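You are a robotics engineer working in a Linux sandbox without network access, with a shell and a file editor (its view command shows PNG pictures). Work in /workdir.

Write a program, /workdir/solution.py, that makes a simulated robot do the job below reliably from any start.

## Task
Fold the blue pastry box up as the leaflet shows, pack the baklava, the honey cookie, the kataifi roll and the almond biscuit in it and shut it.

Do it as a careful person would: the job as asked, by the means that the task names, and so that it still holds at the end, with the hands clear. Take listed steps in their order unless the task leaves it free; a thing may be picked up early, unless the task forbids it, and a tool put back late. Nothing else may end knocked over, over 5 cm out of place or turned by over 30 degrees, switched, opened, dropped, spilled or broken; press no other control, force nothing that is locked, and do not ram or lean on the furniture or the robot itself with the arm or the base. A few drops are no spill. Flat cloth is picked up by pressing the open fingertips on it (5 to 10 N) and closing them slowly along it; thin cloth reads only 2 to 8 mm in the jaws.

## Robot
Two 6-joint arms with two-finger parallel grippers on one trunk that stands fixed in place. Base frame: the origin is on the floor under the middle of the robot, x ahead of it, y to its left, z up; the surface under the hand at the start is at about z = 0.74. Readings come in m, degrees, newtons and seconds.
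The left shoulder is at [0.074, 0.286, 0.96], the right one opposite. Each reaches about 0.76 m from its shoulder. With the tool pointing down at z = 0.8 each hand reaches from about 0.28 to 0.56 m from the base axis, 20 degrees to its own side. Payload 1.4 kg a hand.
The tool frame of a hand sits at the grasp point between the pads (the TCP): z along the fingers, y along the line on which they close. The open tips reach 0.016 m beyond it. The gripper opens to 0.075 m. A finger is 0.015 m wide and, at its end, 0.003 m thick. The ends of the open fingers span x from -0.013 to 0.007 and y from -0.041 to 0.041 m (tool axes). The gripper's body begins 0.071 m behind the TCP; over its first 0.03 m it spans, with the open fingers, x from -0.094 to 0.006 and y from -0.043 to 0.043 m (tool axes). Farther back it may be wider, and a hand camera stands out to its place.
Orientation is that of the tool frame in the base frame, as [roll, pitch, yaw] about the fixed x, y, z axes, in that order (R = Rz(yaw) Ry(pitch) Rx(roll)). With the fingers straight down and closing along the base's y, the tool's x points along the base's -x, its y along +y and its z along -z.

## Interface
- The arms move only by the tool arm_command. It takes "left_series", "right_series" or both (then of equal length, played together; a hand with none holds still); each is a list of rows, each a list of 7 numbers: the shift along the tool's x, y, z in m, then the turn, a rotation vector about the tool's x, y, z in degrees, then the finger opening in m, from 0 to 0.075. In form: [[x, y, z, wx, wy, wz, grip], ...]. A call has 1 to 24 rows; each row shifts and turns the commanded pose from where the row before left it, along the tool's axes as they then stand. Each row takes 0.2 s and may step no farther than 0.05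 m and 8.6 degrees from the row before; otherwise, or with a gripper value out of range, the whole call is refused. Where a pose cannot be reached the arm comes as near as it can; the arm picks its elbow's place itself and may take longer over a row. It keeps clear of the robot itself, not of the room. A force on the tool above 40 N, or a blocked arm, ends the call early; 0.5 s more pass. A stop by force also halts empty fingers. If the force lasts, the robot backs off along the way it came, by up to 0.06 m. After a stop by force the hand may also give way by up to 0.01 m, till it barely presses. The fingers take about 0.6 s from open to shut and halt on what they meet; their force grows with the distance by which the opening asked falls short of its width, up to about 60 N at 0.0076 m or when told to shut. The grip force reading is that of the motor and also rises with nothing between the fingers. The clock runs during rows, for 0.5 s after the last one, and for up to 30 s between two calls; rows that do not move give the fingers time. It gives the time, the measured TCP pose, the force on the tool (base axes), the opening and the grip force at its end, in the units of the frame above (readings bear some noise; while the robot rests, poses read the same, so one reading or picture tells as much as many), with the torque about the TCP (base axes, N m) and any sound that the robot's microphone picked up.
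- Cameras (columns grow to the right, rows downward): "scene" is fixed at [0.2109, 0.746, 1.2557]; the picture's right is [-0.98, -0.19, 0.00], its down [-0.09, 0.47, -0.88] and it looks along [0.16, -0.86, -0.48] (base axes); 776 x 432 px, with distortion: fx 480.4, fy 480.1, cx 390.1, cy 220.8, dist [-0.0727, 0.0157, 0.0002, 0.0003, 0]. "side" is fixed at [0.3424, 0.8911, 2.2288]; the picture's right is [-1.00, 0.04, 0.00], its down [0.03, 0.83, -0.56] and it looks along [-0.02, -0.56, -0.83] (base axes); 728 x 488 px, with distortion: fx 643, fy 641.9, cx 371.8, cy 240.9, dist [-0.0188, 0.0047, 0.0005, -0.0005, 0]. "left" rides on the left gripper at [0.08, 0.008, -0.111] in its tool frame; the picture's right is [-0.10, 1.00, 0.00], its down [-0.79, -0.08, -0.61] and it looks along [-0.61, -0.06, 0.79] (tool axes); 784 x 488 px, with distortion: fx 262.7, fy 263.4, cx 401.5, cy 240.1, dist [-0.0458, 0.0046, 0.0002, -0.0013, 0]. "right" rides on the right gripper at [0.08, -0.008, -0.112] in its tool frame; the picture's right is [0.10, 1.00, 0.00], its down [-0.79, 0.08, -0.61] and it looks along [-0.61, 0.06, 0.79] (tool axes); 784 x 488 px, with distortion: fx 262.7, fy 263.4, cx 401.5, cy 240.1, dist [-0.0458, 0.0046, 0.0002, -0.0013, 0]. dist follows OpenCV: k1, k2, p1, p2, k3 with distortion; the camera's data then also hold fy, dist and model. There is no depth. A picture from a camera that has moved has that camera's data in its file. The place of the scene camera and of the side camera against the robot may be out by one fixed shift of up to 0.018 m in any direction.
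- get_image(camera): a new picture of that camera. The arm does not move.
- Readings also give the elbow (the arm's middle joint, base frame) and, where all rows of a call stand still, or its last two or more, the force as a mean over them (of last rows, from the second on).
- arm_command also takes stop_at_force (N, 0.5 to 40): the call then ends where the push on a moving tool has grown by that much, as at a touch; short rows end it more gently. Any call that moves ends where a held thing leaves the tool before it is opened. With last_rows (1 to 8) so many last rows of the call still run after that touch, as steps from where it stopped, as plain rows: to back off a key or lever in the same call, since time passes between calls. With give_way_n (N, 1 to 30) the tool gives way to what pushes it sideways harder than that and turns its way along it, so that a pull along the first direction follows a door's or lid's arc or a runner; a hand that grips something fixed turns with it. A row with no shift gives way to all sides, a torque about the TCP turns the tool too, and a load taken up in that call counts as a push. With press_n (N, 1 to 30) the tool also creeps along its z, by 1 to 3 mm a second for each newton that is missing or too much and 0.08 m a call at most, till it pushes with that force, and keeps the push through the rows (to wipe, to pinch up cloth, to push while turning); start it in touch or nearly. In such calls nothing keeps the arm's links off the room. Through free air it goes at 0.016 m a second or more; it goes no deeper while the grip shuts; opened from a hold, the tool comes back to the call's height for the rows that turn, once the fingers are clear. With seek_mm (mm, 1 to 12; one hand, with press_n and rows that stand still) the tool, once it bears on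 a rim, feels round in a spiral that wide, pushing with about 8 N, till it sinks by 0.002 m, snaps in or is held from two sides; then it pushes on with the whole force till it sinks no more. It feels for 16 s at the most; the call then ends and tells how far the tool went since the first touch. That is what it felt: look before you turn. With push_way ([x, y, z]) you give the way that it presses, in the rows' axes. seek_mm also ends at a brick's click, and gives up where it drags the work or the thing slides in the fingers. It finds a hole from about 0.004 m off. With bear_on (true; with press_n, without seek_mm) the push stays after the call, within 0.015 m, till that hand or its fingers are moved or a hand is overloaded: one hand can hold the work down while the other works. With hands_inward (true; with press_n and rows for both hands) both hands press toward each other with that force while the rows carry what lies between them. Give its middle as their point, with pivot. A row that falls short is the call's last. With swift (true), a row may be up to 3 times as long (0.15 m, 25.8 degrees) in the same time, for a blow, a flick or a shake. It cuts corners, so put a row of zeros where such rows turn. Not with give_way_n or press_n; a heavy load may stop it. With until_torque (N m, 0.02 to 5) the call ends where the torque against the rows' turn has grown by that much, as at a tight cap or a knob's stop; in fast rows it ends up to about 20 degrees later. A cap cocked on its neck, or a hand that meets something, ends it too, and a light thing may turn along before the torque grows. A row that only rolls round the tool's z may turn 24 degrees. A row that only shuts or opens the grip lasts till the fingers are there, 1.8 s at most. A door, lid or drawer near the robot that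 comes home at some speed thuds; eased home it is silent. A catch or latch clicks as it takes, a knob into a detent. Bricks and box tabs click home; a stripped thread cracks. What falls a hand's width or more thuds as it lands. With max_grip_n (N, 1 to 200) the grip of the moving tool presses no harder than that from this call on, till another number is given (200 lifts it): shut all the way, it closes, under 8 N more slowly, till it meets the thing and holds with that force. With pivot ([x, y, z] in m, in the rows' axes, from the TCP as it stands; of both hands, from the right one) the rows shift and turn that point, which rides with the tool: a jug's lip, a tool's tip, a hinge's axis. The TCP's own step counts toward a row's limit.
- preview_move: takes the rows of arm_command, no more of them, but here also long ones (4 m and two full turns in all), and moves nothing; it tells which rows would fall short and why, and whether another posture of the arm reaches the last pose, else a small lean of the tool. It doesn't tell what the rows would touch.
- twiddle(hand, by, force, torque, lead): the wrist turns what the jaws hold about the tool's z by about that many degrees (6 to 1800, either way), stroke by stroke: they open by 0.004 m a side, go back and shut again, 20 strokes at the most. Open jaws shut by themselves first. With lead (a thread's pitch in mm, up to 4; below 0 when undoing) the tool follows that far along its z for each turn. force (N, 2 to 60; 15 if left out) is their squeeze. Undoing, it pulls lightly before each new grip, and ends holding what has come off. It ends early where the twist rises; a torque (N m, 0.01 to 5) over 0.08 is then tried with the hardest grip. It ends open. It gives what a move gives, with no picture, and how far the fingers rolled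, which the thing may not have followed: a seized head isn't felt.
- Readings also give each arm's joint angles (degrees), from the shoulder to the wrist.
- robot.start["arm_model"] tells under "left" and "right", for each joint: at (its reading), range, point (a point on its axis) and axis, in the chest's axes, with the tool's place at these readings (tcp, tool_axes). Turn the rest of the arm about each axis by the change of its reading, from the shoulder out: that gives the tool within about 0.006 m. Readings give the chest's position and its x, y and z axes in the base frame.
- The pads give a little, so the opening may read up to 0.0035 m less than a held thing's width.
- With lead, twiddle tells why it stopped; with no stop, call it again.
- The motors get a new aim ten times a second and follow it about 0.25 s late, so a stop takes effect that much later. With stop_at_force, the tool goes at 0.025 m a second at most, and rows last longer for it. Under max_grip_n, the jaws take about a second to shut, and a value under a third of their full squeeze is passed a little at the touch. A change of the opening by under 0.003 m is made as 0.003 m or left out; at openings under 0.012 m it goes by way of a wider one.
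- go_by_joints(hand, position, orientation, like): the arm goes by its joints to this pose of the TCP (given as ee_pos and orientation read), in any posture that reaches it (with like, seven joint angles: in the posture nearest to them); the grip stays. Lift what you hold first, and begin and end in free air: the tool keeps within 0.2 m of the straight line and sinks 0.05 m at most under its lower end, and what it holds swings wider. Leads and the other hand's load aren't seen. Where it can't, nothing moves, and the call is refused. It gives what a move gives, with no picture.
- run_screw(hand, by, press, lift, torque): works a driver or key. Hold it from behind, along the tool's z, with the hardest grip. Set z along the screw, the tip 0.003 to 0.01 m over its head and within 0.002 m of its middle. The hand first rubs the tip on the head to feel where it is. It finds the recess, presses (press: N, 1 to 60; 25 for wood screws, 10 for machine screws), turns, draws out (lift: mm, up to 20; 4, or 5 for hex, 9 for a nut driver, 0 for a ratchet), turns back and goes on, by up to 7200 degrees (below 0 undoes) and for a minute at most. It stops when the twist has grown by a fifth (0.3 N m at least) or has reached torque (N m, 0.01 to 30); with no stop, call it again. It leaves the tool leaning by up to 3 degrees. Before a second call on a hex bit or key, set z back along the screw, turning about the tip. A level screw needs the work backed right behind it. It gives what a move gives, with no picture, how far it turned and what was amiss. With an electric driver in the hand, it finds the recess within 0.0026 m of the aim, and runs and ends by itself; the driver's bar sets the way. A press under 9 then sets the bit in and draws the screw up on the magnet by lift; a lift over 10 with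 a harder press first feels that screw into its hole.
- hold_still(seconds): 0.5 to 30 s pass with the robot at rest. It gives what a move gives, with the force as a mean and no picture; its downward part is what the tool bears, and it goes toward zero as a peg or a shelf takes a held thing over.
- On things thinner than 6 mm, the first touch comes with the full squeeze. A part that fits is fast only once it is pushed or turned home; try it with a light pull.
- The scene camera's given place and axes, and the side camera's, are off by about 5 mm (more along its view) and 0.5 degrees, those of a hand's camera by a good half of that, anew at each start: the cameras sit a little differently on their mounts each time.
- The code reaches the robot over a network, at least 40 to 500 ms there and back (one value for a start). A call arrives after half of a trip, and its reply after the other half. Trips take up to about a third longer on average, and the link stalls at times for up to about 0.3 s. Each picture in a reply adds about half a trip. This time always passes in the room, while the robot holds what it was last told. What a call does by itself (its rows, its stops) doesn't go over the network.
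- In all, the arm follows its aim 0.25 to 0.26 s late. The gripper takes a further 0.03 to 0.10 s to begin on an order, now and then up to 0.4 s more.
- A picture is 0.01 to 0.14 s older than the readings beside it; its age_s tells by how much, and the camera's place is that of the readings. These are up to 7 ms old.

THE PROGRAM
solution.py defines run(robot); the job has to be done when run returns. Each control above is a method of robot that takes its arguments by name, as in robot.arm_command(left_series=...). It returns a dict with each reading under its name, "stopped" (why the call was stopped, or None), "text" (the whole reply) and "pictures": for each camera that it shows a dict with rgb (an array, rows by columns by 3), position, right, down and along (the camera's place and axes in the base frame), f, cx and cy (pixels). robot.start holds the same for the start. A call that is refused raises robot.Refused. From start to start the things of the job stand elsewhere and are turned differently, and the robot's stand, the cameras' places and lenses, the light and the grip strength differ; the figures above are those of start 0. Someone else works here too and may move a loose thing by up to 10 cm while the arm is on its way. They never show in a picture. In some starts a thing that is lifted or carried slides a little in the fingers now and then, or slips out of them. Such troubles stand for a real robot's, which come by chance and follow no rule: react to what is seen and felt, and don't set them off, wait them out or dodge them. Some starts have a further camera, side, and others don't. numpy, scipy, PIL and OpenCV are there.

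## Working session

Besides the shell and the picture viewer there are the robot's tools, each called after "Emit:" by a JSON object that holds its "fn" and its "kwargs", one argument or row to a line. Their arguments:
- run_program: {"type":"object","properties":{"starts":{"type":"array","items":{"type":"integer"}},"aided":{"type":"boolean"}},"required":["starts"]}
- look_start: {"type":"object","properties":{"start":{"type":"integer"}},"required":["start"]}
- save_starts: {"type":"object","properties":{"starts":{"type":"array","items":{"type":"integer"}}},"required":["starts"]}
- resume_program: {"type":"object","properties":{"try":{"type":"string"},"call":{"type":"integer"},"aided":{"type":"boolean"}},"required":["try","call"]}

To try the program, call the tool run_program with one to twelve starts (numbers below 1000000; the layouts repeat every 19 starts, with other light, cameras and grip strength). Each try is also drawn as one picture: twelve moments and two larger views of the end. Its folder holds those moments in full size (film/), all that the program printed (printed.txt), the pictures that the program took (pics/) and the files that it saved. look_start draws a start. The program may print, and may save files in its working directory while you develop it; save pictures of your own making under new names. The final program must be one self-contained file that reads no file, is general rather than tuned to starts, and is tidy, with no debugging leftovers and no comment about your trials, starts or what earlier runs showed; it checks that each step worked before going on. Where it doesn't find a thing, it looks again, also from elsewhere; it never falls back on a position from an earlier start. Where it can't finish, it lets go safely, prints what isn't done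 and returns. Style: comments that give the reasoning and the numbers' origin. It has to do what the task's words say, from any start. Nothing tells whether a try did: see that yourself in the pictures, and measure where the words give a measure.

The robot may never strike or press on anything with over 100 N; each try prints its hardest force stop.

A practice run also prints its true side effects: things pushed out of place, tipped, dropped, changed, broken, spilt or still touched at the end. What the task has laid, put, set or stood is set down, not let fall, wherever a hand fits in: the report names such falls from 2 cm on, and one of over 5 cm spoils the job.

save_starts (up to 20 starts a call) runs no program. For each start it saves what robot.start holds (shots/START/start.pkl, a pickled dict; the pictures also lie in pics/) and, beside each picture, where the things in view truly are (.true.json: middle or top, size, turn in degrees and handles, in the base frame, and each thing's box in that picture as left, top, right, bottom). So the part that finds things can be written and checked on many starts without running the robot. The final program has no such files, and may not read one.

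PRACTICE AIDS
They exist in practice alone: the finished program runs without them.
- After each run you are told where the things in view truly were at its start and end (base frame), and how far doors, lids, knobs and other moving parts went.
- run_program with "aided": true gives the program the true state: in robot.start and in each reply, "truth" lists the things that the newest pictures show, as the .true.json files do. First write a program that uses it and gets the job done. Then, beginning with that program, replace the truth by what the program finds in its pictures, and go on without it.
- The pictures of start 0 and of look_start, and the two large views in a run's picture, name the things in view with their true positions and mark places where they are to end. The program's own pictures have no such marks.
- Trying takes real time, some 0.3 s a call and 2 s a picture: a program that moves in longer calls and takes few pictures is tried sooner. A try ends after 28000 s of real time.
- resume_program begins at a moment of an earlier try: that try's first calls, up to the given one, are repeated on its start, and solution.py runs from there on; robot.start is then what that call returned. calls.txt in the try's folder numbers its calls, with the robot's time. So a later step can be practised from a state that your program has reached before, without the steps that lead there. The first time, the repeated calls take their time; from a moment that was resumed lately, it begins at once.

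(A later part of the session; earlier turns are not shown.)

```bash
cd /workdir && cat dev/prim.py
```

```text
def hold(d,k,u,v,N=13,ypr=(90,40,0),g=0,top=0.03):
    H=lambda z,F=0,n=1: d.way(k,(u,v,z),ypr,g,0,(0,0,-F),n=n)
    return [H(top),H(0.010),H(0.002,n=2),H(0.002,N)]
def unhold(d,k,up=0.03): return [d.here(k),d.here(k,(0,0,up))]
class Flap:
    """a flap seen along its hinge: o the hinge point, out the flat flap's direction, yaw the hand's, sg the outer finger"""
    def __init__(s,d,k,o,out,length,g=0.04):
        s.d,s.k,s.o,s.out,s.L,s.g=d,k,np.array([*o,0.0008]),np.array([*out,0.]),length,g
        s.yaw,s.sg=(0,-1) if out[0] else (90,1)
    def at(s,a,r,roll,pitch=5,fr=0,fn=0,g=None,n=1,dz=0,ang=None):
        c,sn=cs(a); e=s.out*c+[0,0,sn]
        return s.d.way(s.k,s.o+r*e+[0,0,dz],(s.yaw,pitch,-s.sg*roll),s.g if g is None else g,s.sg,-fr*e-[0,0,fn],n=n,ang=ang)
    def plant(s,pitch=5):
        P=lambda z,fn=0,n=1: s.at(0,s.L+0.003,5,pitch,0,fn,n=n,dz=z-0.0008)
        return [P(0.025),P(0.007),P(0,n=2),P(0,4)]
    def pick(s,pitch=5,push=6,bite=5):
        r=s.L-0.002; P=lambda a,fr,fn=0,n=1: s.at(a,r,5,pitch,fr,fn,n=n,dz=-0.0008)
        return [P(0,push,3,4),P(0,bite,1.5),P(0,bite),P(6,bite),P(16,bite),P(26,bite),P(34,bite),P(38,1)]
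    def under(s,pitch=5,roll=30,top=50):
        L=s.L
        return [s.at(36,L+0.008,8,pitch),s.at(20,L+0.013,20,pitch),s.at(3,L+0.01,roll,pitch),s.at(2,L+0.002,roll,pitch),s.at(3,L-0.005,roll,pitch)]+[s.at(a,L-0.009,roll,pitch,1) for a in steps(-2,top,11)]
def ear_way(d,k,sv,th,ph,pitch,g,a=0.030,b=0.022,sg=-1,F=(0,0,0),n=1):
    c,s=cs(th); nn=np.array([0,sv*c,s]); m=np.array([0,-sv*s,c]); c,s=cs(ph); e=np.array([c,0,0])+s*m; o=np.array([s,0,0])-c*m
    c,s=cs(th-sv*pitch); z=-e*c-nn*s; R=np.array([np.cross(-o,z),-o,z]).T
    pre=('r' if k>0 else 'l')+('be' if sv>0 else 'fe')
    return d.way(k,np.array([0.0983,sv*0.0535,0.0008])+b*nn+a*e+0.0008*o*(-sg),R,g,sg,F,off=(-0.002,0,0.007),n=n,ang={'bw' if sv>0 else 'fw':th,pre:ph})
def back_wall_0(d):
    f=Flap(d,1,(0.0983,0.078),(1,0),0.049)
    d.move(-1,[d.way(-1,(0.12,0.0,0.12),(90,40,0))]+hold(d,-1,0.05,-0.002),1,[d.way(1,(0.16,0.073,0.1),(0,5,5),0.04,-1)]+f.plant(),tag='plant')
    d.move(1,f.pick()+f.under(top=58),tag='under')
def back_wall_1(d,t0=0,t1=50,rest=24,G=0.0006,b=0.028,a=0.026,p0=-6,ph=60):
    def E(th,ph=ph,g=G,n=1,**k): return ear_way(d,1,1,th,ph,p0+th-t0,g,**{'a':a,'b':b}|k,n=n)
    d.move(1,[E(t0,g=0.04),E(t0,g=0.012,n=3),E(t0,n=2)],tag='pinch')
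    d.move(1,[E(th) for th in steps(t0,t1,8)],tag='raise'); d.snap('scene'); d.wait(2)
    d.move(1,[E(th) for th in steps(t1,rest,8)]+[E(rest,45,0.04,n=3)],tag='ease'); d.ang.update(bw=rest,rbe=30)
def wall_pt(sv,th,u,b,t=0):
    """point on a long wall at angle th: b up the wall, t off its mid-plane to the inside"""
    c,s=cs(th); return np.array([u,sv*(0.0535+b*c-t*s),0.0008+b*s+t*c])
def face(yaw,roll,pitch):
    """the fingers' flat faces rolled about the level line they contain, then the hand leant within that plane"""
    return T0(yaw,0,roll)@rot('y',-pitch)
def seesaw(d,th=41,tilt=16,u=0.058):
    P=lambda a,t=0.001,n=1: d.way(-1,wall_pt(1,a,0.05,0.04,t),(90,38,-8),n=n)
    Fr=lambda v,z,n=1,F=0: d.way(1,(u,v,z),face(90,-45,35),0.075,1,F=(0,F,F),n=n)
    d.move(-1,unhold(d,-1,0.04)+[P(th,0.025),P(th,0.006)],1,[d.way(1,(0.15,0.0,0.10),(45,25,10),0.05),d.way(1,(0.10,-0.10,0.07),(90,25,-20),0.075,1),Fr(-0.112,0.03),Fr(-0.112,0.004)],tag='over')
    d.move(-1,[P(a) for a in steps(th,th-tilt,4)],tag='tilt')
    d.move(1,[Fr(-0.078,0.003,4)],tag='in')
    d.move(-1,[P(a) for a in steps(th-tilt,th+4,7)]+[P(th,0.012),d.way(-1,(0.055,0.015,0.02),(90,35,0))],tag='down')
    d.move(-1,[d.way(-1,(0.055,0.015,0.002),(90,35,0),n=4),d.way(-1,(0.055,0.015,0.002),(90,35,0),F=(0,0,-20))],1,[d.here(1,n=2),Fr(-0.078,0.003,4,0.8)],tag='hold'); d.snap('scene')
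def front_over(d,u=0.058,peak=153,hold=6,k=0.075):
    def P(a,f=1,r=None):
        r=r or np.interp(a,[0,45,100],[0.025,0.032,0.036]); th=max(a,24+0.47*a); c,s=cs(max(a,45))
        F=f*(0.02+k*np.radians(th))/max(r,np.interp(a,[35,50],[0.048,0.03]))
        return d.way(1,wall_pt(-1,a,u,r,-0.001),face(90,np.interp(a,[50,100,170],[-45,-25,-15]),35),np.interp(a,[90,150],[0.075,0.03]),1,F=np.array([0,s,c])*F,ang={'fw':th})
    where(d); d.move(1,[P(a) for a in steps(8,120,9)],tag='up'); where(d)
    d.move(1,[P(a) for a in steps(120,peak,8)],tag='over'); d.wait(hold); d.show('right')
    d.move(1,[P(a,max(0,a-100)/(peak-100)) for a in steps(peak,65,14)],tag='back')
def front_ear(d,k,hold=4,a=0.037,z=0.010,p0=-55,peak=173):
    def P(ph,f=1,dz=0,n=1):
        c,s=cs(ph); o=np.array([s,-c,0]); p=np.array([0.0983+a*c+np.interp(ph,[-55,0],[0.018,0]),-0.0535+a*s,z+dz])+o*np.interp(ph,[0,90,180],[0.005,0.004,0.005])
        ypr=[np.interp(ph,[-55,0,30,60,90,120,150,175],x) for x in((45,15,0,-10,0,15,25,30),(28,31,33,28,15,2,-5,-10),(5,25,28,30,30,30,30,30))]
        return d.way(k,p,ypr,F=-o*f*(0.2+max(ph,0)/100),n=n,ang={'rl'[k<0]+'fe':max(ph,0)})
    d.move(k,[P(p0,0,0.06),P(p0,0)]+[P(ph) for ph in steps(p0,45,13)],tag='ear')
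    d.move(k,[P(ph) for ph in steps(45,110,13)],tag='ear')
    d.move(k,[P(ph) for ph in steps(110,peak,13)],tag='ear'); d.wait(hold); d.show(SIDE[k])
    d.move(k,[P(ph,max(0,ph-100)/75) for ph in steps(peak,75,15)]+[P(75,0,0.065)],tag='back'); d.ang['rl'[k<0]+'fe']=95
def back_ear(d,k,th=37,p0=30,hold=4,peak=174,g=0.04):
    def P(ph,f=1,a=None,t=None,b=None,dz=0,n=1):
        a=a or 0.037; b=b or np.interp(ph,[0,60],[0.027,0.012]); t=np.interp(ph,[0,60,100],[0.009,0.004,0.002]) if t is None else t
        c,s=cs(th); w=np.array([0,c,s]); m=np.array([0,-s,c]); c,s=cs(ph); e=np.array([c,0,0])+s*m; o=np.array([s,0,0])-c*m
        p=np.array([0.0983,0.0535,0.0008])+b*w+a*e+t*o+[0,0,dz]; p[2]=max(p[2],0.003)
        return d.way(k,p,(0,20,np.interp(ph,[60,120],[30,15])),g,-1,F=-o*f*(0.2+ph/100),n=n,ang={'rl'[k<0]+'be':max(ph,p0)})
    d.move(k,[P(p0,0,0.062,dz=0.05),P(p0-5,0,0.062,dz=0.008),P(p0-5,0,0.06,n=2),P(p0-5,0,0.04,n=3)]+[P(ph) for ph in steps(p0-5,90,12)],tag='ear')
    d.move(k,[P(ph) for ph in steps(90,peak,12)],tag='ear'); d.wait(hold); d.show(SIDE[k])
    d.move(k,[P(ph,max(0,ph-100)/75) for ph in steps(peak,70,15)]+[P(70,0,dz=0.05)],tag='back'); d.ang['rl'[k<0]+'be']=95
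def swap(d,k):
    """hand k takes over holding the floor, the other lets go"""
    d.move(k,[d.way(k,(0.10,0.0,0.09),(90,33,0))]+hold(d,k,0.06,0.004,13,(90,35,0),top=0.07),tag='hold')
    d.move(-k,unhold(d,-k,0.07)+[d.way(-k,(0.11,-0.05,0.10),(70,30,-10))],tag='swap')
def straddle(d,k,g=0.045,v=0.011,N=12,top=None):
    S=lambda z,F=0,n=1: d.way(k,(0.0983,v,z),(0,40,0),g,0,(0,0,-F),n=n)
    return [S(0.075),S(0.01),S(0.002,n=2),S(0.002,N)] if top is None else [S(0.002,N,n=top)]
def raise_back(d,k,t0,t1,p0,G=0.0006,a=0.022,b=0.028,top=0.04):
    def E(th,g=G,n=1,up=0): return ear_way(d,k,1,th,90,p0+th-t0,g,a=a,b=b,sg=0,n=n)
    w=E(t0,0.04); d.move(k,[w.but(p=w.p+[0,0,top]),E(t0,0.04,2),E(t0,0.012,3),E(t0,n=2)],tag='pinch')
    d.move(k,[E(th) for th in steps(t0,t1,7)],tag='raise')
    return E
def nudge(d,k,to=96,u=0.06):
    P=lambda a,dz=0,F=0,n=1: d.way(k,wall_pt(-1,a,u,0.04,-0.004)+[0,0,dz],(90,30,-20),F=(0,F,0),n=n)
    d.move(k,[P(55,0.05),P(55),P(to,0,0.5,5),P(to,0,0.5)],tag='nudge'); d.move(k,[P(70,n=2),P(70,0.05)],tag='off')
def end_pt(be,ps,r,t=0):
    """point r along the inner wall, t off its outer face, with the outer wall at be and the two top creases bent by ps in all"""
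    D=lambda a:np.array([cs(a)[0],0,cs(a)[1]])
    return np.array([0.1005,0,0.0008])+0.0503*D(be)+0.0048*D(be+ps/2)+r*D(be+ps)+(t+0.0008)*D(be+ps-90)
def end_ang(k,be,ps): p='rl'[k<0]; return {p+'ow':be,p+'wt':ps/2,p+'iw':ps/2}
def end_curl(d,k,v=-0.012):
    f=Flap(d,k,(0.1556,v),(1,0),0.0485)
    d.move(k,[d.way(k,(0.207,v,0.09),(0,10,5),0.04,-1)]+f.plant(8),tag='plant')
    d.move(k,f.pick(8)[:3]+[f.at(a,0.0465,roll,p,5,dz=-0.001) for a,roll,p in((5,5,8),(13,9,9),(21,15,11),(27,21,13))],tag='pick')
    U=lambda u,z,F,n=1: d.way(k,(u,v,z),(0,18,30),0.04,-1,F=(-F,0,0),n=n)
    d.move(k,[U(0.196,0.020,3),U(0.190,0.012,2.5,3)],tag='under')
    def P(be,ps,r=0.036,t=0.002,f=1):
        a=be+ps; c,s=cs(a+90); return d.way(k,end_pt(be,ps,r,t)+[0,v,0],(0,np.interp(a,[0,80],[20,30]),30),0.04,-1,F=np.array([c,0,s])*f,ang=end_ang(k,be,ps))
    d.move(k,[P(5,28,t=0.009),P(14,30,t=0.005),P(24,32),P(35,34)],tag='curl')
    d.move(k,[P(be,36) for be in steps(35,90,11)]+[P(90,48,0.033),P(90,62,0.03)],tag='curl'); d.wait(1)
    d.move(k,[P(80,40,f=0),P(60,30,f=0),P(40,22,f=0)],tag='ease')
def end_shut(d,k,v=-0.006,p=33):
    def S(be,ps,r,roll,F=1.5,t=0.002,n=1,g=None):
        I=end_pt(be,ps,r,t); c,s=cs(be); nn=np.array([s,0,-c]); c,s=cs(roll); y=np.array([c,0,-s])
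        g=g or (0.0012-(I-[0.1005,0,0.0008])@nn)/(y@nn); c,s=cs(be+ps+90)
        return d.way(k,I+[0,v,0],face(0,roll,p),g,1,F=(F*c*(c<0),0,F*s),n=n,ang=end_ang(k,be,ps))
    d.move(k,[d.way(k,(0.178,v,0.088),face(0,30,p),0.04,-1),d.way(k,(0.165,v,0.105),face(0,30,p),0.02,1),d.way(k,(0.185,v,0.10),face(0,35,p),0.01,1),S(46,18,0.034,38,0,0.016,g=0.01)],tag='out')
    d.move(k,[S(52,20,0.032,38,0,g=0.02),S(70,28,0.031,38,0.5,g=0.04,n=2),S(88,38,0.03,38,0.5,g=0.055,n=2),S(90,60,0.03,36,1,g=0.058,n=2),S(90,80,0.031,34,1.5,g=0.052,n=2)],tag='stand')
    d.move(k,[S(90,98,0.034,27,2),S(90,115,0.037,15,2),S(90,135,0.040,3,2),S(90,152,0.042,0,t=0.001,F=0.5,n=2),S(90,162,0.042,0,t=0.001,F=0)],tag='over')
    C=lambda g,z=0.011,F=0,n=1: d.way(k,(0.0981,v,z),(0,p,0),g,F=(0,0,-F),n=n)
    d.move(k,[C(0.008),C(0),C(0,n=2)],tag='shut')
    d.move(k,[C(0,n=2),C(0,0.008,6,3),C(0,0.002,10,4)],tag='click',max_grip_n=6)
    d.ang.update(end_ang(k,90,180))
def end_hold(d,k,v=-0.006,p=33):
    C=lambda u,g,z,F=0,n=1: d.way(k,(u,v,z),face(0,-3,p),g,1,F=(0,0,-F),n=n)
    return [d.here(k,g=0.016,n=2),C(0.088,0.02,0.018,n=2),C(0.048,0.065,0.018,n=3),C(0.048,0.065,0.009),C(0.048,0.065,0.002,n=2),C(0.048,0.065,0.002,16)]
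def leave_clamp(d,k): return [d.here(k,F=(0,0,-2),g=0.02),d.here(k,g=0.035,n=2),d.here(k,(0,-0.02,0.06)),d.way(k,(0.16,-0.01,0.09),(0,25,5),0.04,-1)]
EU=np.array([1.,0,0]); LIDH=np.array([0,0.0535,0.0507])
def lid_axes(la): c,s=cs(la); return np.array([0,-s,c]),np.array([0,-c,-s])
def wing_way(d,k,la,ph,g,r=0.027,sl=0.062,p=48,n=1):
    es,en=lid_axes(la); c,s=cs(ph); ew=EU*c+en*s; eo=EU*s-en*c; c,s=cs(p); z=-ew*s-es*c
    return d.way(k,LIDH+0.0925*EU+sl*es+r*ew,np.array([np.cross(-eo,z),-eo,z]).T,g,0,off=(-0.002,0,0.007),n=n,ang={'l':la,'rl'[k<0]+'lw':ph})
def wing_turn(d,k,la=0,peak=106):
    E=lambda ph,g=0.0006,**a: wing_way(d,k,la,ph,g,**a)
    d.move(k,[E(0,0.04,r=0.075,sl=0.08),E(0,0.04),E(0,0.012,n=3),E(0,n=2)],tag='pinch')
    d.move(k,[E(ph) for ph in steps(0,peak,8)],tag='turn'); d.wait(1)
    d.move(k,[E(ph) for ph in steps(peak,65,8)]+[E(65,0.03,n=3),E(65,0.03,r=0.065,sl=0.07)],tag='ease')
def wing_pinch(d,k,la=0,sl=0.055,p=50):
    es,en=lid_axes(la)
    def P(a,nn,back,ph,F=0,n=1):
        return d.way(k,LIDH+(0.0925+a)*EU+sl*es+nn*en,face(90,-la,p),nn+back,1,F=-EU*F,off=(-0.002,0,0.015),n=n,ang={'rl'[k<0]+'lw':ph})
    d.move(k,[P(0.06,0.035,0.015,60),P(0.035,0.025,0.018,60),P(0.012,0.025,0.016,65),P(0,0.025,0.012,90,1),P(-0.013,0.025,0.007,118,1),P(-0.022,0.022,0.003,135,0.5),P(-0.027,0.012,0.002,155,n=2),P(-0.028,0.004,0.001,172,n=2)],tag='press'); d.wait(2); d.show(SIDE[k])
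    d.move(k,[P(-0.024,0.022,0.006,135,n=2),P(-0.01,0.028,0.012,110),P(0.03,0.028,0.016,95)],tag='off')
def front_hold(d,k,u=0.047,N=14):
    C=lambda z,g,F=0,n=1: d.way(k,(u,-0.0535,z),(90,35,0),g,0,(0,0,-F),n=n)
    return [C(0.075,0.03),C(0.01,0.03),C(0.002,0.03,n=2),C(0.002,0.03,N)]
def tuck_way(d,k,la,ta,g,u=0.03,r=0.024,p=22,n=1):
    es,en=lid_axes(la)
    return d.way(k,LIDH+u*EU+0.1045*es+r*lid_axes(la+ta)[0],face(90,-la-ta,p),g,0,off=(-0.002,0,0.007),n=n,ang={'l':la,'tf':ta})
def tuck_turn(d,k,la=0,back=-65,lean=50):
    E=lambda la,ta,g=0.0006,**a: tuck_way(d,k,la,ta,g,**a)
    d.move(k,[E(la,10,0.05,r=0.07),E(la,10,0.05),E(la,10,0.012,n=3),E(la,10,n=2)],tag='pinch')
    d.move(k,[E(la+(back-la)*t,10+(lean-back-10)*t) for t in steps(0,1,0.1)],tag='turn'); d.wait(2)
    d.move(k,[E(back+28*t,lean-back-50*t) for t in steps(0,1,0.2)]+[E(back+28,lean-back-50,0.04,n=3),E(back+28,lean-back-50,0.04,r=0.07)],tag='ease')
PAD=(-0.002,0,0.007)
def lean(yaw,pitch,roll=0): return tool(yaw,0,roll)@rot('y',-pitch)
def feasible(d,h,ws):
    a=d.arm[h]; q=a.qd; m=99
    for w in d.path(h,ws):
        q,e=a.true_ik(w.tcp(),w.R,q)
        if e>1e-3: return -99
        m=min(m,a.kin.margin(q).min())
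    return m
def pack(d,k,name,u):
    h=SIDE[k]; t=d.truth[name]; c=np.r_[t['centre'][:2],0.763]; by=np.degrees(np.arctan2(d.box[1][1,1],d.box[1][0,1])); best=None
    P=lambda p,R,g,n=1: (lambda w:(setattr(w,'n',n),w)[1])(W(p,R,g,off=PAD))
    for p in(35,42):
        for yaw in (t['yaw']-by+90)%180-90+by+np.array([0,180,-180]):
            R=lean(yaw,p); over=d.way(k,(0.13,0,0.10),(0,p,0),0.055,off=PAD)
            mid=P((c+[0,0,0.07]+over.p)/2,lean((yaw+by)/2,p),0.055)
            ws=[over,mid,P(c+[0,0,0.06],R,0.055),P(c+[0,0,0.012],R,0.055),P(c,R,0.055,2)]; m=feasible(d,h,ws)-(p-35)
            if best is None or m>best[0]: best=(m,p,ws)
    m,p,ws=best; d.say('plan',name,m,p)
    d.move(k,ws,tag='reach',max_grip_n=4); d.move(k,[d.here(k,g=0),d.here(k,g=0,n=2)],tag='grip')
    roll=-5*(u>0.04); G=lambda z,g=0,n=1,F=0: d.way(k,(u,0.002,z),face(0,roll,p),g,off=PAD,n=n,F=(0,0,-F))
    d.move(k,[w.but(g=0) for w in ws[-2::-1]]+[G(0.09),G(0.03),G(0.0195,n=3)],tag='carry'); wd=d.last[h+'_gripper_width']
    d.move(k,[G(0.0195,wd+0.007),G(0.0195,wd+0.007,2),G(0.05,wd+0.007,3),G(0.10,wd+0.007)],tag='drop',max_grip_n=200)
    d.snap('side'); t=d.truth[name]; d.say(name,np.round(d.box[1].T@(t['centre']-d.box[0])*1e3),t['yaw']-by,t.get('tilt'))
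def rim_hold(d,k,v=0.0,N=9):
    C=lambda z,F=0,n=1,du=0: d.way(k,(0.0995+du,v,z),face(0,35,30),0.0,0,(0,0,-F),n=n)
    return [C(0.09,du=0.02),C(0.06),C(0.053,n=2),C(0.053,N)]
def lid_pt(la,s,t=0.0008): es,en=lid_axes(la); return LIDH+s*es-t*en
def shut_lid(d,k,l0=-29,u=-0.01,p=30,r0=0.032,lu=44):
    def Fr(la,ta,roll,ml=0.07,f=1,t=0.001,r=r0,n=1,gap=0.003):
        es,en=lid_axes(la+ta); a=0.1045*lid_axes(la)[0]+r*es; mt=np.interp(ta,[55,65,108],[0,0.022,0.072])
        F=np.linalg.solve([[-a[2],a[1]],[-r*es[2],r*es[1]]],[ml,f*mt]); g=((r*es-t*en)@lid_axes(la)[1]+gap)/np.cos(np.radians(la-roll))
        return d.way(k,LIDH+a-t*en+[u,0,0],face(90,-roll,p),g,1,F=(0,*F),n=n,ang={'l':la,'tf':ta})
    def A(la,s,roll,g=0.075,F=1.0,t=0.0008,n=1,dz=0,ta=61):
        return d.way(k,lid_pt(la,s,t)+[u,0,dz],face(90,-roll,p),g,-1,F=lid_axes(la)[1]*F,n=n,ang={'l':la,'tf':ta})
    d.move(k,[A(l0,0.095,5,F=0,t=0.022,dz=0.05),A(l0,0.095,5,F=0,t=0.022)],tag='behind')
    d.move(k,[A(la,0.09,np.interp(la,[0,lu],[5,-18]),F=0.9) for la in steps(l0,lu,9)]+[A(lu,0.09,-18,0.043,0.9,n=4),A(lu,0.09,-18,0.043,0.9)],tag='swing',max_grip_n=10); d.snap('side')
    d.move(k,[Fr(lu,ta,np.interp(ta,[61,115],[-4,20])) for ta in steps(55,115,9)],tag='tuck'); d.snap('side')
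    d.move(k,[Fr(la,115,np.interp(la,[lu,66],[20,32]),gap=0.001,f=0.2) for la in steps(lu,62,6)],tag='swing'); d.snap('side')
    d.move(k,[Fr(66,115,32,gap=0.001,f=0.2),Fr(71,112,28,gap=0.001,r=0.028,f=0.2)],tag='enter'); d.snap('side')
    d.move(k,[A(73,0.078,8,0.036,ta=105,n=3),A(82,0.078,0,0.05,1.5,ta=95,n=3),A(90,0.078,0,0.05,2,ta=90,n=2),A(90,0.078,0,0.05,5,ta=90,n=2)],tag='press'); d.wait(3); d.snap('side')
    d.move(k,[A(90,0.078,0,0.05,0,ta=90),A(90,0.078,0,0.05,0,ta=90,dz=0.05,n=3)],tag='off'); d.snap('side')
```

Emit:
{"fn": "run_program", "kwargs": {
  "starts": [4,6,13,3,1,12],
  "aided": true
}}

```text
start 4: the program ran to its end; ended at 19 s after 28 calls; force stops 0; side effects: none; picture: runs/076_start4/film.png
truly, at the start (base frame, m): blue pastry box middle [0.271, 0.035, 0.741], turned -62.0 degrees; baklava middle [0.423, 0.322, 0.759], turned 22.0 degrees; blue pastry box inside top [0.274, 0.037, 0.742], turned -62.0 degrees; honey cookie middle [0.4, 0.395, 0.759], turned 15.0 degrees; kataifi roll middle [0.283, -0.375, 0.759], turned -153.0 degrees; almond biscuit middle [0.323, -0.439, 0.759], turned -146.0 degrees; blue pastry box left lid wing middle [0.358, 0.207, 0.741], turned to 0.0 degrees (shut 90.0, open 0.0); blue pastry box left back ear middle [0.281, 0.179, 0.741], turned to 0.0 degrees (shut 90.0, open 0.0); blue pastry box lid middle [0.408, 0.109, 0.741], turned to -0.0 degrees (shut 90.0, open 0.0); blue pastry box back wall middle [0.34, 0.072, 0.741], turned to -0.0 degrees (shut 90.0, open 0.0); blue pastry box tuck flap middle [0.474, 0.143, 0.741], turned to -0.0 degrees (shut 90.0, open 0.0); blue pastry box left outer wall middle [0.211, 0.146, 0.741], turned to 0.0 degrees (shut 90.0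, open 0.0); blue pastry box left wall top middle [0.199, 0.171, 0.741], turned to 0.0 degrees (shut 90.0, open 0.0); blue pastry box right front ear middle [0.26, -0.108, 0.741], turned to -0.0 degrees (shut 90.0, open 0.0); blue pastry box left inner wall middle [0.186, 0.194, 0.741], turned to 0.0 degrees (shut 90.0, open 0.0); oblong sweet dish middle [0.411, 0.358, 0.745], turned 18.0 degrees
truly, at the end (base frame, m): blue pastry box middle [0.271, 0.035, 0.741], turned -62.0 degrees; baklava middle [0.423, 0.322, 0.759], turned 22.0 degrees; blue pastry box inside top [0.274, 0.037, 0.742], turned -62.0 degrees; honey cookie middle [0.4, 0.395, 0.759], turned 15.0 degrees; kataifi roll middle [0.283, -0.375, 0.759], turned -153.0 degrees; almond biscuit middle [0.323, -0.439, 0.759], turned -146.0 degrees; blue pastry box lid middle [0.408, 0.109, 0.741], turned to -0.0 degrees (shut 90.0, open 0.0); blue pastry box tuck flap middle [0.474, 0.143, 0.741], turned to -0.0 degrees (shut 90.0, open 0.0); blue pastry box right inner wall middle [0.355, -0.124, 0.741], turned to 0.0 degrees (shut 90.0, open 0.0); blue pastry box right back ear middle [0.396, -0.036, 0.741], turned to 0.0 degrees (shut 90.0, open 0.0); blue pastry box right wall top middle [0.343, -0.1, 0.741], turned to 0.0 degrees (shut 90.0, open 0.0); blue pastry box back wall middle [0.34, 0.072, 0.741], turned to -0.0 degrees (shut 90.0, open 0.0); blue pastry box right outer wall middle [0.33, -0.076, 0.741], turned to 0.0 degrees (shut 90.0, open 0.0); blue pastry box left lid wing middle [0.358, 0.207, 0.741], turned to 0.0 degrees (shut 90.0, open 0.0); blue pastry box right lid wing middle [0.462, 0.012, 0.741], turned to 0.0 degrees (shut 90.0, open 0.0); blue pastry box left back ear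 middle [0.281, 0.179, 0.741], turned to 0.0 degrees (shut 90.0, open 0.0)
truly, parts that move: blue pastry box left lid wing turns from 90 (shut) to 0 (open) degrees: 0 at the start, 0 to 0 on the way, 0 at the end; blue pastry box left back ear turns from 90 (shut) to 0 (open) degrees: 0 at the start, 0 to 0 on the way, 0 at the end; blue pastry box lid turns from 90 (shut) to 0 (open) degrees: -0 at the start, -0 to -0 on the way, -0 at the end; blue pastry box back wall turns from 90 (shut) to 0 (open) degrees: -0 at the start, -0 to -0 on the way, -0 at the end; blue pastry box tuck flap turns from 90 (shut) to 0 (open) degrees: -0 at the start, -0 to -0 on the way, -0 at the end; blue pastry box left outer wall turns from 90 (shut) to 0 (open) degrees: 0 at the start, 0 to 0 on the way, 0 at the end; blue pastry box left wall top turns from 90 (shut) to 0 (open) degrees: 0 at the start, 0 to 0 on the way, 0 at the end; blue pastry box right front ear turns from 90 (shut) to 0 (open) degrees: -0 at the start, -0 to -0 on the way, -0 at the end

start 6: the program ran to its end; ended at 24 s after 28 calls; force stops 0; side effects: none; picture: runs/076_start6/film.png
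truly, at the start (base frame, m): blue pastry box middle [0.348, 0.141, 0.741], turned 113.0 degrees; baklava middle [0.407, 0.396, 0.759], turned 42.0 degrees; blue pastry box inside top [0.344, 0.14, 0.742], turned 113.0 degrees; honey cookie middle [0.36, 0.456, 0.759], turned 35.0 degrees; kataifi roll middle [0.497, -0.289, 0.759], turned 119.0 degrees; almond biscuit middle [0.434, -0.332, 0.759], turned 126.0 degrees; blue pastry box right front ear middle [0.371, 0.283, 0.741], turned to -0.0 degrees (shut 90.0, open 0.0); blue pastry box right outer wall middle [0.298, 0.257, 0.741], turned to 0.0 degrees (shut 90.0, open 0.0); blue pastry box right wall top middle [0.288, 0.282, 0.741], turned to 0.0 degrees (shut 90.0, open 0.0); blue pastry box right inner wall middle [0.277, 0.307, 0.741], turned to 0.0 degrees (shut 90.0, open 0.0); blue pastry box front wall middle [0.42, 0.172, 0.741], turned to 0.0 degrees (shut 90.0, open 0.0); blue pastry box right back ear middle [0.229, 0.222, 0.741], turned to 0.0 degrees (shut 90.0, open 0.0); blue pastry box back wall middle [0.276, 0.11, 0.741], turned to -0.0 degrees (shut 90.0, open 0.0); oblong sweet dish middle [0.383, 0.426, 0.745], turned 38.0 degrees; blue pastry box right lid wing middle [0.159, 0.181, 0.741], turned to 0.0 degrees (shut 90.0, open 0.0); blue pastry box lid middle [0.205, 0.08, 0.741], turned to -0.0 degrees (shut 90.0, open 0.0)
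truly, at the end (base frame, m): blue pastry box middle [0.348, 0.141, 0.741], turned 113.0 degrees; baklava middle [0.407, 0.396, 0.759], turned 42.0 degrees; blue pastry box inside top [0.344, 0.14, 0.742], turned 113.0 degrees; honey cookie middle [0.36, 0.456, 0.759], turned 35.0 degrees; kataifi roll middle [0.497, -0.289, 0.759], turned 119.0 degrees; almond biscuit middle [0.434, -0.332, 0.759], turned 126.0 degrees; blue pastry box front wall middle [0.42, 0.172, 0.741], turned to 0.0 degrees (shut 90.0, open 0.0); blue pastry box left front ear middle [0.467, 0.06, 0.741], turned to -0.0 degrees (shut 90.0, open 0.0); blue pastry box left inner wall middle [0.419, -0.024, 0.741], turned to 0.0 degrees (shut 90.0, open 0.0); blue pastry box left outer wall middle [0.398, 0.025, 0.741], turned to -0.0 degrees (shut 90.0, open 0.0); blue pastry box left wall top middle [0.409, 0.0, 0.741], turned to 0.0 degrees (shut 90.0, open 0.0); blue pastry box left back ear middle [0.325, -0.001, 0.741], turned to 0.0 degrees (shut 90.0, open 0.0); blue pastry box back wall middle [0.276, 0.11, 0.741], turned to -0.0 degrees (shut 90.0, open 0.0); blue pastry box right front ear middle [0.371, 0.283, 0.741], turned to -0.0 degrees (shut 90.0, open 0.0); blue pastry box right outer wall middle [0.298, 0.257, 0.741], turned to 0.0 degrees (shut 90.0, open 0.0); blue pastry box left lid wing middle [0.247, -0.023, 0.741], turned to 0.0 degrees (shut 90.0, open 0.0)
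truly, parts that move: blue pastry box right front ear turns from 90 (shut) to 0 (open) degrees: -0 at the start, -0 to -0 on the way, -0 at the end; blue pastry box right outer wall turns from 90 (shut) to 0 (open) degrees: 0 at the start, 0 to 0 on the way, 0 at the end; blue pastry box right wall top turns from 90 (shut) to 0 (open) degrees: 0 at the start, 0 to 0 on the way, 0 at the end; blue pastry box right inner wall turns from 90 (shut) to 0 (open) degrees: 0 at the start, 0 to 0 on the way, 0 at the end; blue pastry box front wall turns from 90 (shut) to 0 (open) degrees: 0 at the start, 0 to 0 on the way, 0 at the end; blue pastry box right back ear turns from 90 (shut) to 0 (open) degrees: 0 at the start, 0 to 0 on the way, 0 at the end; blue pastry box back wall turns from 90 (shut) to 0 (open) degrees: -0 at the start, -0 to -0 on the way, -0 at the end; blue pastry box right lid wing turns from 90 (shut) to 0 (open) degrees: 0 at the start, 0 to 0 on the way, 0 at the end

start 13: the program ran to its end; ended at 19 s after 28 calls; force stops 0; side effects: none; picture: runs/076_start13/film.png
truly, at the start (base frame, m): blue pastry box middle [0.529, -0.063, 0.741], turned 99.0 degrees; baklava middle [0.492, 0.413, 0.759], turned -150.0 degrees; blue pastry box inside top [0.525, -0.063, 0.742], turned 99.0 degrees; honey cookie middle [0.525, 0.345, 0.759], turned -157.0 degrees; kataifi roll middle [0.299, -0.358, 0.759], turned -106.0 degrees; almond biscuit middle [0.374, -0.373, 0.759], turned -99.0 degrees; blue pastry box left lid wing middle [0.39, -0.196, 0.741], turned to 0.0 degrees (shut 90.0, open 0.0); blue pastry box lid middle [0.375, -0.086, 0.741], turned to -0.0 degrees (shut 90.0, open 0.0); blue pastry box tuck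 flap middle [0.301, -0.098, 0.741], turned to -0.0 degrees (shut 90.0, open 0.0); blue pastry box left back ear middle [0.472, -0.194, 0.741], turned to 0.0 degrees (shut 90.0, open 0.0); blue pastry box right lid wing middle [0.356, 0.023, 0.741], turned to 0.0 degrees (shut 90.0, open 0.0); blue pastry box back wall middle [0.451, -0.075, 0.741], turned to -0.0 degrees (shut 90.0, open 0.0); blue pastry box right back ear middle [0.434, 0.046, 0.741], turned to 0.0 degrees (shut 90.0, open 0.0); oblong sweet dish middle [0.336, -0.366, 0.745], turned -101.0 degrees; blue pastry box left outer wall middle [0.548, -0.187, 0.741], turned to 0.0 degrees (shut 90.0, open 0.0); blue pastry box right inner wall middle [0.501, 0.115, 0.741], turned to 0.0 degrees (shut 90.0, open 0.0)
truly, at the end (base frame, m): blue pastry box middle [0.529, -0.063, 0.741], turned 99.0 degrees; baklava middle [0.492, 0.413, 0.759], turned -150.0 degrees; blue pastry box inside top [0.525, -0.063, 0.742], turned 99.0 degrees; honey cookie middle [0.525, 0.345, 0.759], turned -157.0 degrees; kataifi roll middle [0.299, -0.358, 0.759], turned -106.0 degrees; almond biscuit middle [0.374, -0.373, 0.759], turned -99.0 degrees; blue pastry box back wall middle [0.451, -0.075, 0.741], turned to -0.0 degrees (shut 90.0, open 0.0); blue pastry box lid middle [0.375, -0.086, 0.741], turned to -0.0 degrees (shut 90.0, open 0.0); blue pastry box right back ear middle [0.434, 0.046, 0.741], turned to 0.0 degrees (shut 90.0, open 0.0); blue pastry box right inner wall middle [0.501, 0.115, 0.741], turned to 0.0 degrees (shut 90.0, open 0.0); blue pastry box right wall top middle [0.505, 0.089, 0.741], turned to 0.0 degrees (shut 90.0, open 0.0); blue pastry box left lid wing middle [0.39, -0.196, 0.741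], turned to 0.0 degrees (shut 90.0, open 0.0); blue pastry box left back ear middle [0.472, -0.194, 0.741], turned to 0.0 degrees (shut 90.0, open 0.0); blue pastry box right outer wall middle [0.51, 0.062, 0.741], turned to 0.0 degrees (shut 90.0, open 0.0); blue pastry box right lid wing middle [0.356, 0.023, 0.741], turned to 0.0 degrees (shut 90.0, open 0.0); blue pastry box tuck flap middle [0.301, -0.098, 0.741], turned to -0.0 degrees (shut 90.0, open 0.0)
truly, parts that move: blue pastry box left lid wing turns from 90 (shut) to 0 (open) degrees: 0 at the start, 0 to 0 on the way, 0 at the end; blue pastry box lid turns from 90 (shut) to 0 (open) degrees: -0 at the start, -0 to -0 on the way, -0 at the end; blue pastry box tuck flap turns from 90 (shut) to 0 (open) degrees: -0 at the start, -0 to -0 on the way, -0 at the end; blue pastry box left back ear turns from 90 (shut) to 0 (open) degrees: 0 at the start, 0 to 0 on the way, 0 at the end; blue pastry box right lid wing turns from 90 (shut) to 0 (open) degrees: 0 at the start, 0 to 0 on the way, 0 at the end; blue pastry box back wall turns from 90 (shut) to 0 (open) degrees: -0 at the start, -0 to -0 on the way, -0 at the end; blue pastry box right back ear turns from 90 (shut) to 0 (open) degrees: 0 at the start, 0 to 0 on the way, 0 at the end; blue pastry box left outer wall turns from 90 (shut) to 0 (open) degrees: 0 at the start, 0 to 0 on the way, 0 at the end

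start 3: the program ran to its end; ended at 23 s after 28 calls; force stops 0; side effects: none; picture: runs/076_start3/film.png
truly, at the start (base frame, m): blue pastry box middle [0.409, 0.01, 0.741], turned -125.0 degrees; baklava middle [0.655, 0.378, 0.759], turned 178.0 degrees; blue pastry box inside top [0.413, 0.007, 0.742], turned -125.0 degrees; honey cookie middle [0.647, 0.303, 0.759], turned 171.0 degrees; kataifi roll middle [0.51, -0.361, 0.759], turned 81.0 degrees; almond biscuit middle [0.434, -0.355, 0.759], turned 88.0 degrees; blue pastry box right inner wall middle [0.305, -0.137, 0.741], turned to 0.0 degrees (shut 90.0, open 0.0); blue pastry box right back ear middle [0.401, -0.134, 0.741], turned to 0.0 degrees (shut 90.0, open 0.0); blue pastry box right wall top middle [0.32, -0.115, 0.741], turned to 0.0 degrees (shut 90.0, open 0.0); blue pastry box right outer wall middle [0.336, -0.093, 0.741], turned to 0.0 degrees (shut 90.0, open 0.0); blue pastry box right lid wing middle [0.474, -0.172, 0.741], turned to 0.0 degrees (shut 90.0, open 0.0); blue pastry box right front ear middle [0.276, -0.045, 0.741], turned to -0.0 degrees (shut 90.0, open 0.0); brass thumb nut middle [0.32, 0.535, 0.752], turned -90.0 degrees; blue pastry box back wall middle [0.473, -0.036, 0.741], turned to -0.0 degrees (shut 90.0, open 0.0); brass thumb nut middle [0.32, 0.6, 0.752], turned -90.0 degrees; blue pastry box lid middle [0.536, -0.081, 0.741], turned to -0.0 degrees (shut 90.0, open 0.0)
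truly, at the end (base frame, m): blue pastry box middle [0.409, 0.01, 0.741], turned -125.0 degrees; baklava middle [0.655, 0.378, 0.759], turned 178.0 degrees; blue pastry box inside top [0.413, 0.007, 0.742], turned -125.0 degrees; honey cookie middle [0.647, 0.303, 0.759], turned 171.0 degrees; kataifi roll middle [0.51, -0.361, 0.759], turned 81.0 degrees; almond biscuit middle [0.434, -0.355, 0.759], turned 88.0 degrees; blue pastry box left front ear middle [0.417, 0.153, 0.741], turned to -0.0 degrees (shut 90.0, open 0.0); blue pastry box right back ear middle [0.401, -0.134, 0.741], turned to 0.0 degrees (shut 90.0, open 0.0); blue pastry box left outer wall middle [0.482, 0.112, 0.741], turned to 0.0 degrees (shut 90.0, open 0.0); blue pastry box left wall top middle [0.498, 0.135, 0.741], turned to 0.0 degrees (shut 90.0, open 0.0); blue pastry box right outer wall middle [0.336, -0.093, 0.741], turned to 0.0 degrees (shut 90.0, open 0.0); blue pastry box right lid wing middle [0.474, -0.172, 0.741], turned to 0.0 degrees (shut 90.0, open 0.0); blue pastry box back wall middle [0.473, -0.036, 0.741], turned to -0.0 degrees (shut 90.0, open 0.0); blue pastry box front wall middle [0.346, 0.055, 0.741], turned to 0.0 degrees (shut 90.0, open 0.0); blue pastry box left inner wall middle [0.514, 0.156, 0.741], turned to 0.0 degrees (shut 90.0, open 0.0); blue pastry box right wall top middle [0.32, -0.115, 0.741], turned to 0.0 degrees (shut 90.0, open 0.0)
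truly, parts that move: blue pastry box right inner wall turns from 90 (shut) to 0 (open) degrees: 0 at the start, 0 to 0 on the way, 0 at the end; blue pastry box right back ear turns from 90 (shut) to 0 (open) degrees: 0 at the start, 0 to 0 on the way, 0 at the end; blue pastry box right wall top turns from 90 (shut) to 0 (open) degrees: 0 at the start, 0 to 0 on the way, 0 at the end; blue pastry box right outer wall turns from 90 (shut) to 0 (open) degrees: 0 at the start, 0 to 0 on the way, 0 at the end; blue pastry box right lid wing turns from 90 (shut) to 0 (open) degrees: 0 at the start, 0 to 0 on the way, 0 at the end; blue pastry box right front ear turns from 90 (shut) to 0 (open) degrees: -0 at the start, -0 to -0 on the way, -0 at the end; blue pastry box back wall turns from 90 (shut) to 0 (open) degrees: -0 at the start, -0 to -0 on the way, -0 at the end; blue pastry box lid turns from 90 (shut) to 0 (open) degrees: -0 at the start, -0 to -0 on the way, -0 at the end

start 1: the program ran to its end; ended at 19 s after 28 calls; force stops 0; side effects: none; picture: runs/076_start1/film.png
truly, at the start (base frame, m): blue pastry box middle [0.255, 0.116, 0.741], turned -116.0 degrees; baklava middle [0.353, 0.498, 0.759], turned 115.0 degrees; blue pastry box inside top [0.259, 0.114, 0.742], turned -116.0 degrees; honey cookie middle [0.282, 0.47, 0.759], turned 108.0 degrees; kataifi roll middle [0.235, -0.262, 0.759], turned -152.0 degrees; almond biscuit middle [0.276, -0.326, 0.759], turned -145.0 degrees; blue pastry box left inner wall middle [0.335, 0.277, 0.741], turned to 0.0 degrees (shut 90.0, open 0.0); blue pastry box left wall top middle [0.323, 0.253, 0.741], turned to 0.0 degrees (shut 90.0, open 0.0); blue pastry box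 left outer wall middle [0.311, 0.229, 0.741], turned to 0.0 degrees (shut 90.0, open 0.0); blue pastry box left front ear middle [0.24, 0.259, 0.741], turned to -0.0 degrees (shut 90.0, open 0.0); oblong sweet dish middle [0.256, -0.294, 0.745], turned -147.0 degrees; blue pastry box left back ear middle [0.378, 0.191, 0.741], turned to 0.0 degrees (shut 90.0, open 0.0); blue pastry box front wall middle [0.185, 0.151, 0.741], turned to 0.0 degrees (shut 90.0, open 0.0); blue pastry box left lid wing middle [0.446, 0.145, 0.741], turned to 0.0 degrees (shut 90.0, open 0.0); oblong sweet dish middle [0.317, 0.484, 0.745], turned 111.0 degrees; blue pastry box back wall middle [0.325, 0.081, 0.741], turned to -0.0 degrees (shut 90.0, open 0.0)
truly, at the end (base frame, m): blue pastry box middle [0.255, 0.116, 0.741], turned -116.0 degrees; baklava middle [0.353, 0.498, 0.759], turned 115.0 degrees; blue pastry box inside top [0.259, 0.114, 0.742], turned -116.0 degrees; honey cookie middle [0.282, 0.47, 0.759], turned 108.0 degrees; kataifi roll middle [0.235, -0.262, 0.759], turned -152.0 degrees; almond biscuit middle [0.276, -0.326, 0.759], turned -145.0 degrees; blue pastry box left lid wing middle [0.446, 0.145, 0.741], turned to 0.0 degrees (shut 90.0, open 0.0); blue pastry box lid middle [0.394, 0.046, 0.741], turned to -0.0 degrees (shut 90.0, open 0.0); blue pastry box right lid wing middle [0.347, -0.054, 0.741], turned to 0.0 degrees (shut 90.0, open 0.0); blue pastry box left back ear middle [0.378, 0.191, 0.741], turned to 0.0 degrees (shut 90.0, open 0.0); blue pastry box back wall middle [0.325, 0.081, 0.741], turned to -0.0 degrees (shut 90.0, open 0.0); blue pastry box tuck flap middle [0.461, 0.013, 0.741], turned to -0.0 degrees (shut 90.0, open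 0.0); blue pastry box left outer wall middle [0.311, 0.229, 0.741], turned to 0.0 degrees (shut 90.0, open 0.0); blue pastry box right back ear middle [0.27, -0.027, 0.741], turned to 0.0 degrees (shut 90.0, open 0.0); blue pastry box left wall top middle [0.323, 0.253, 0.741], turned to 0.0 degrees (shut 90.0, open 0.0); blue pastry box left inner wall middle [0.335, 0.277, 0.741], turned to 0.0 degrees (shut 90.0, open 0.0)
truly, parts that move: blue pastry box left inner wall turns from 90 (shut) to 0 (open) degrees: 0 at the start, 0 to 0 on the way, 0 at the end; blue pastry box left wall top turns from 90 (shut) to 0 (open) degrees: 0 at the start, 0 to 0 on the way, 0 at the end; blue pastry box left outer wall turns from 90 (shut) to 0 (open) degrees: 0 at the start, 0 to 0 on the way, 0 at the end; blue pastry box left front ear turns from 90 (shut) to 0 (open) degrees: -0 at the start, -0 to -0 on the way, -0 at the end; blue pastry box left back ear turns from 90 (shut) to 0 (open) degrees: 0 at the start, 0 to 0 on the way, 0 at the end; blue pastry box front wall turns from 90 (shut) to 0 (open) degrees: 0 at the start, 0 to 0 on the way, 0 at the end; blue pastry box left lid wing turns from 90 (shut) to 0 (open) degrees: 0 at the start, 0 to 0 on the way, 0 at the end; blue pastry box back wall turns from 90 (shut) to 0 (open) degrees: -0 at the start, -0 to -0 on the way, -0 at the end

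start 12: the program ran to its end; ended at 27 s after 28 calls; force stops 0; side effects: none; picture: runs/076_start12/film.png
truly, at the start (base frame, m): blue pastry box middle [0.355, -0.088, 0.741], turned 73.0 degrees; baklava middle [0.412, 0.285, 0.759], turned -98.0 degrees; blue pastry box inside top [0.351, -0.086, 0.742], turned 73.0 degrees; honey cookie middle [0.486, 0.27, 0.759], turned -105.0 degrees; kataifi roll middle [0.513, -0.38, 0.759], turned -133.0 degrees; almond biscuit middle [0.572, -0.427, 0.759], turned -126.0 degrees; blue pastry box right lid wing middle [0.236, 0.064, 0.741], turned to 0.0 degrees (shut 90.0, open 0.0); blue pastry box right back ear middle [0.317, 0.051, 0.741], turned to 0.0 degrees (shut 90.0, open 0.0); blue pastry box left back ear middle [0.246, -0.182, 0.741], turned to 0.0 degrees (shut 90.0, open 0.0); blue pastry box left outer wall middle [0.319, -0.208, 0.741], turned to 0.0 degrees (shut 90.0, open 0.0); blue pastry box left wall top middle [0.311, -0.234, 0.741], turned to 0.0 degrees (shut 90.0, open 0.0); blue pastry box left inner wall middle [0.303, -0.26, 0.741], turned to 0.0 degrees (shut 90.0, open 0.0); blue pastry box back wall middle [0.28, -0.065, 0.741], turned to -0.0 degrees (shut 90.0, open 0.0); blue pastry box left lid wing middle [0.172, -0.148, 0.741], turned to 0.0 degrees (shut 90.0, open 0.0); blue pastry box left front ear middle [0.394, -0.226, 0.741], turned to -0.0 degrees (shut 90.0, open 0.0); blue pastry box right outer wall middle [0.392, 0.033, 0.741], turned to -0.0 degrees (shut 90.0, open 0.0)
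truly, at the end (base frame, m): blue pastry box middle [0.355, -0.088, 0.741], turned 73.0 degrees; baklava middle [0.412, 0.285, 0.759], turned -98.0 degrees; blue pastry box inside top [0.351, -0.086, 0.742], turned 73.0 degrees; honey cookie middle [0.486, 0.27, 0.759], turned -105.0 degrees; kataifi roll middle [0.513, -0.38, 0.759], turned -133.0 degrees; almond biscuit middle [0.572, -0.427, 0.759], turned -126.0 degrees; blue pastry box front wall middle [0.43, -0.11, 0.741], turned to 0.0 degrees (shut 90.0, open 0.0); blue pastry box right inner wall middle [0.407, 0.085, 0.741], turned to 0.0 degrees (shut 90.0, open 0.0); blue pastry box right wall top middle [0.399, 0.059, 0.741], turned to -0.0 degrees (shut 90.0, open 0.0); blue pastry box right outer wall middle [0.392, 0.033, 0.741], turned to -0.0 degrees (shut 90.0, open 0.0); blue pastry box right front ear middle [0.464, 0.007, 0.741], turned to -0.0 degrees (shut 90.0, open 0.0); blue pastry box left front ear middle [0.394, -0.226, 0.741], turned to -0.0 degrees (shut 90.0, open 0.0); blue pastry box right back ear middle [0.317, 0.051, 0.741], turned to 0.0 degrees (shut 90.0, open 0.0); blue pastry box left outer wall middle [0.319, -0.208, 0.741], turned to 0.0 degrees (shut 90.0, open 0.0); blue pastry box back wall middle [0.28, -0.065, 0.741], turned to -0.0 degrees (shut 90.0, open 0.0); oblong sweet dish middle [0.449, 0.278, 0.745], turned -102.0 degrees
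truly, parts that move: blue pastry box right lid wing turns from 90 (shut) to 0 (open) degrees: 0 at the start, 0 to 0 on the way, 0 at the end; blue pastry box right back ear turns from 90 (shut) to 0 (open) degrees: 0 at the start, 0 to 0 on the way, 0 at the end; blue pastry box left back ear turns from 90 (shut) to 0 (open) degrees: 0 at the start, 0 to 0 on the way, 0 at the end; blue pastry box left outer wall turns from 90 (shut) to 0 (open) degrees: 0 at the start, 0 to 0 on the way, 0 at the end; blue pastry box left wall top turns from 90 (shut) to 0 (open) degrees: 0 at the start, 0 to 0 on the way, 0 at the end; blue pastry box left inner wall turns from 90 (shut) to 0 (open) degrees: 0 at the start, 0 to 0 on the way, 0 at the end; blue pastry box back wall turns from 90 (shut) to 0 (open) degrees: -0 at the start, -0 to -0 on the way, -0 at the end; blue pastry box left lid wing turns from 90 (shut) to 0 (open) degrees: 0 at the start, 0 to 0 on the way, 0 at the end
```

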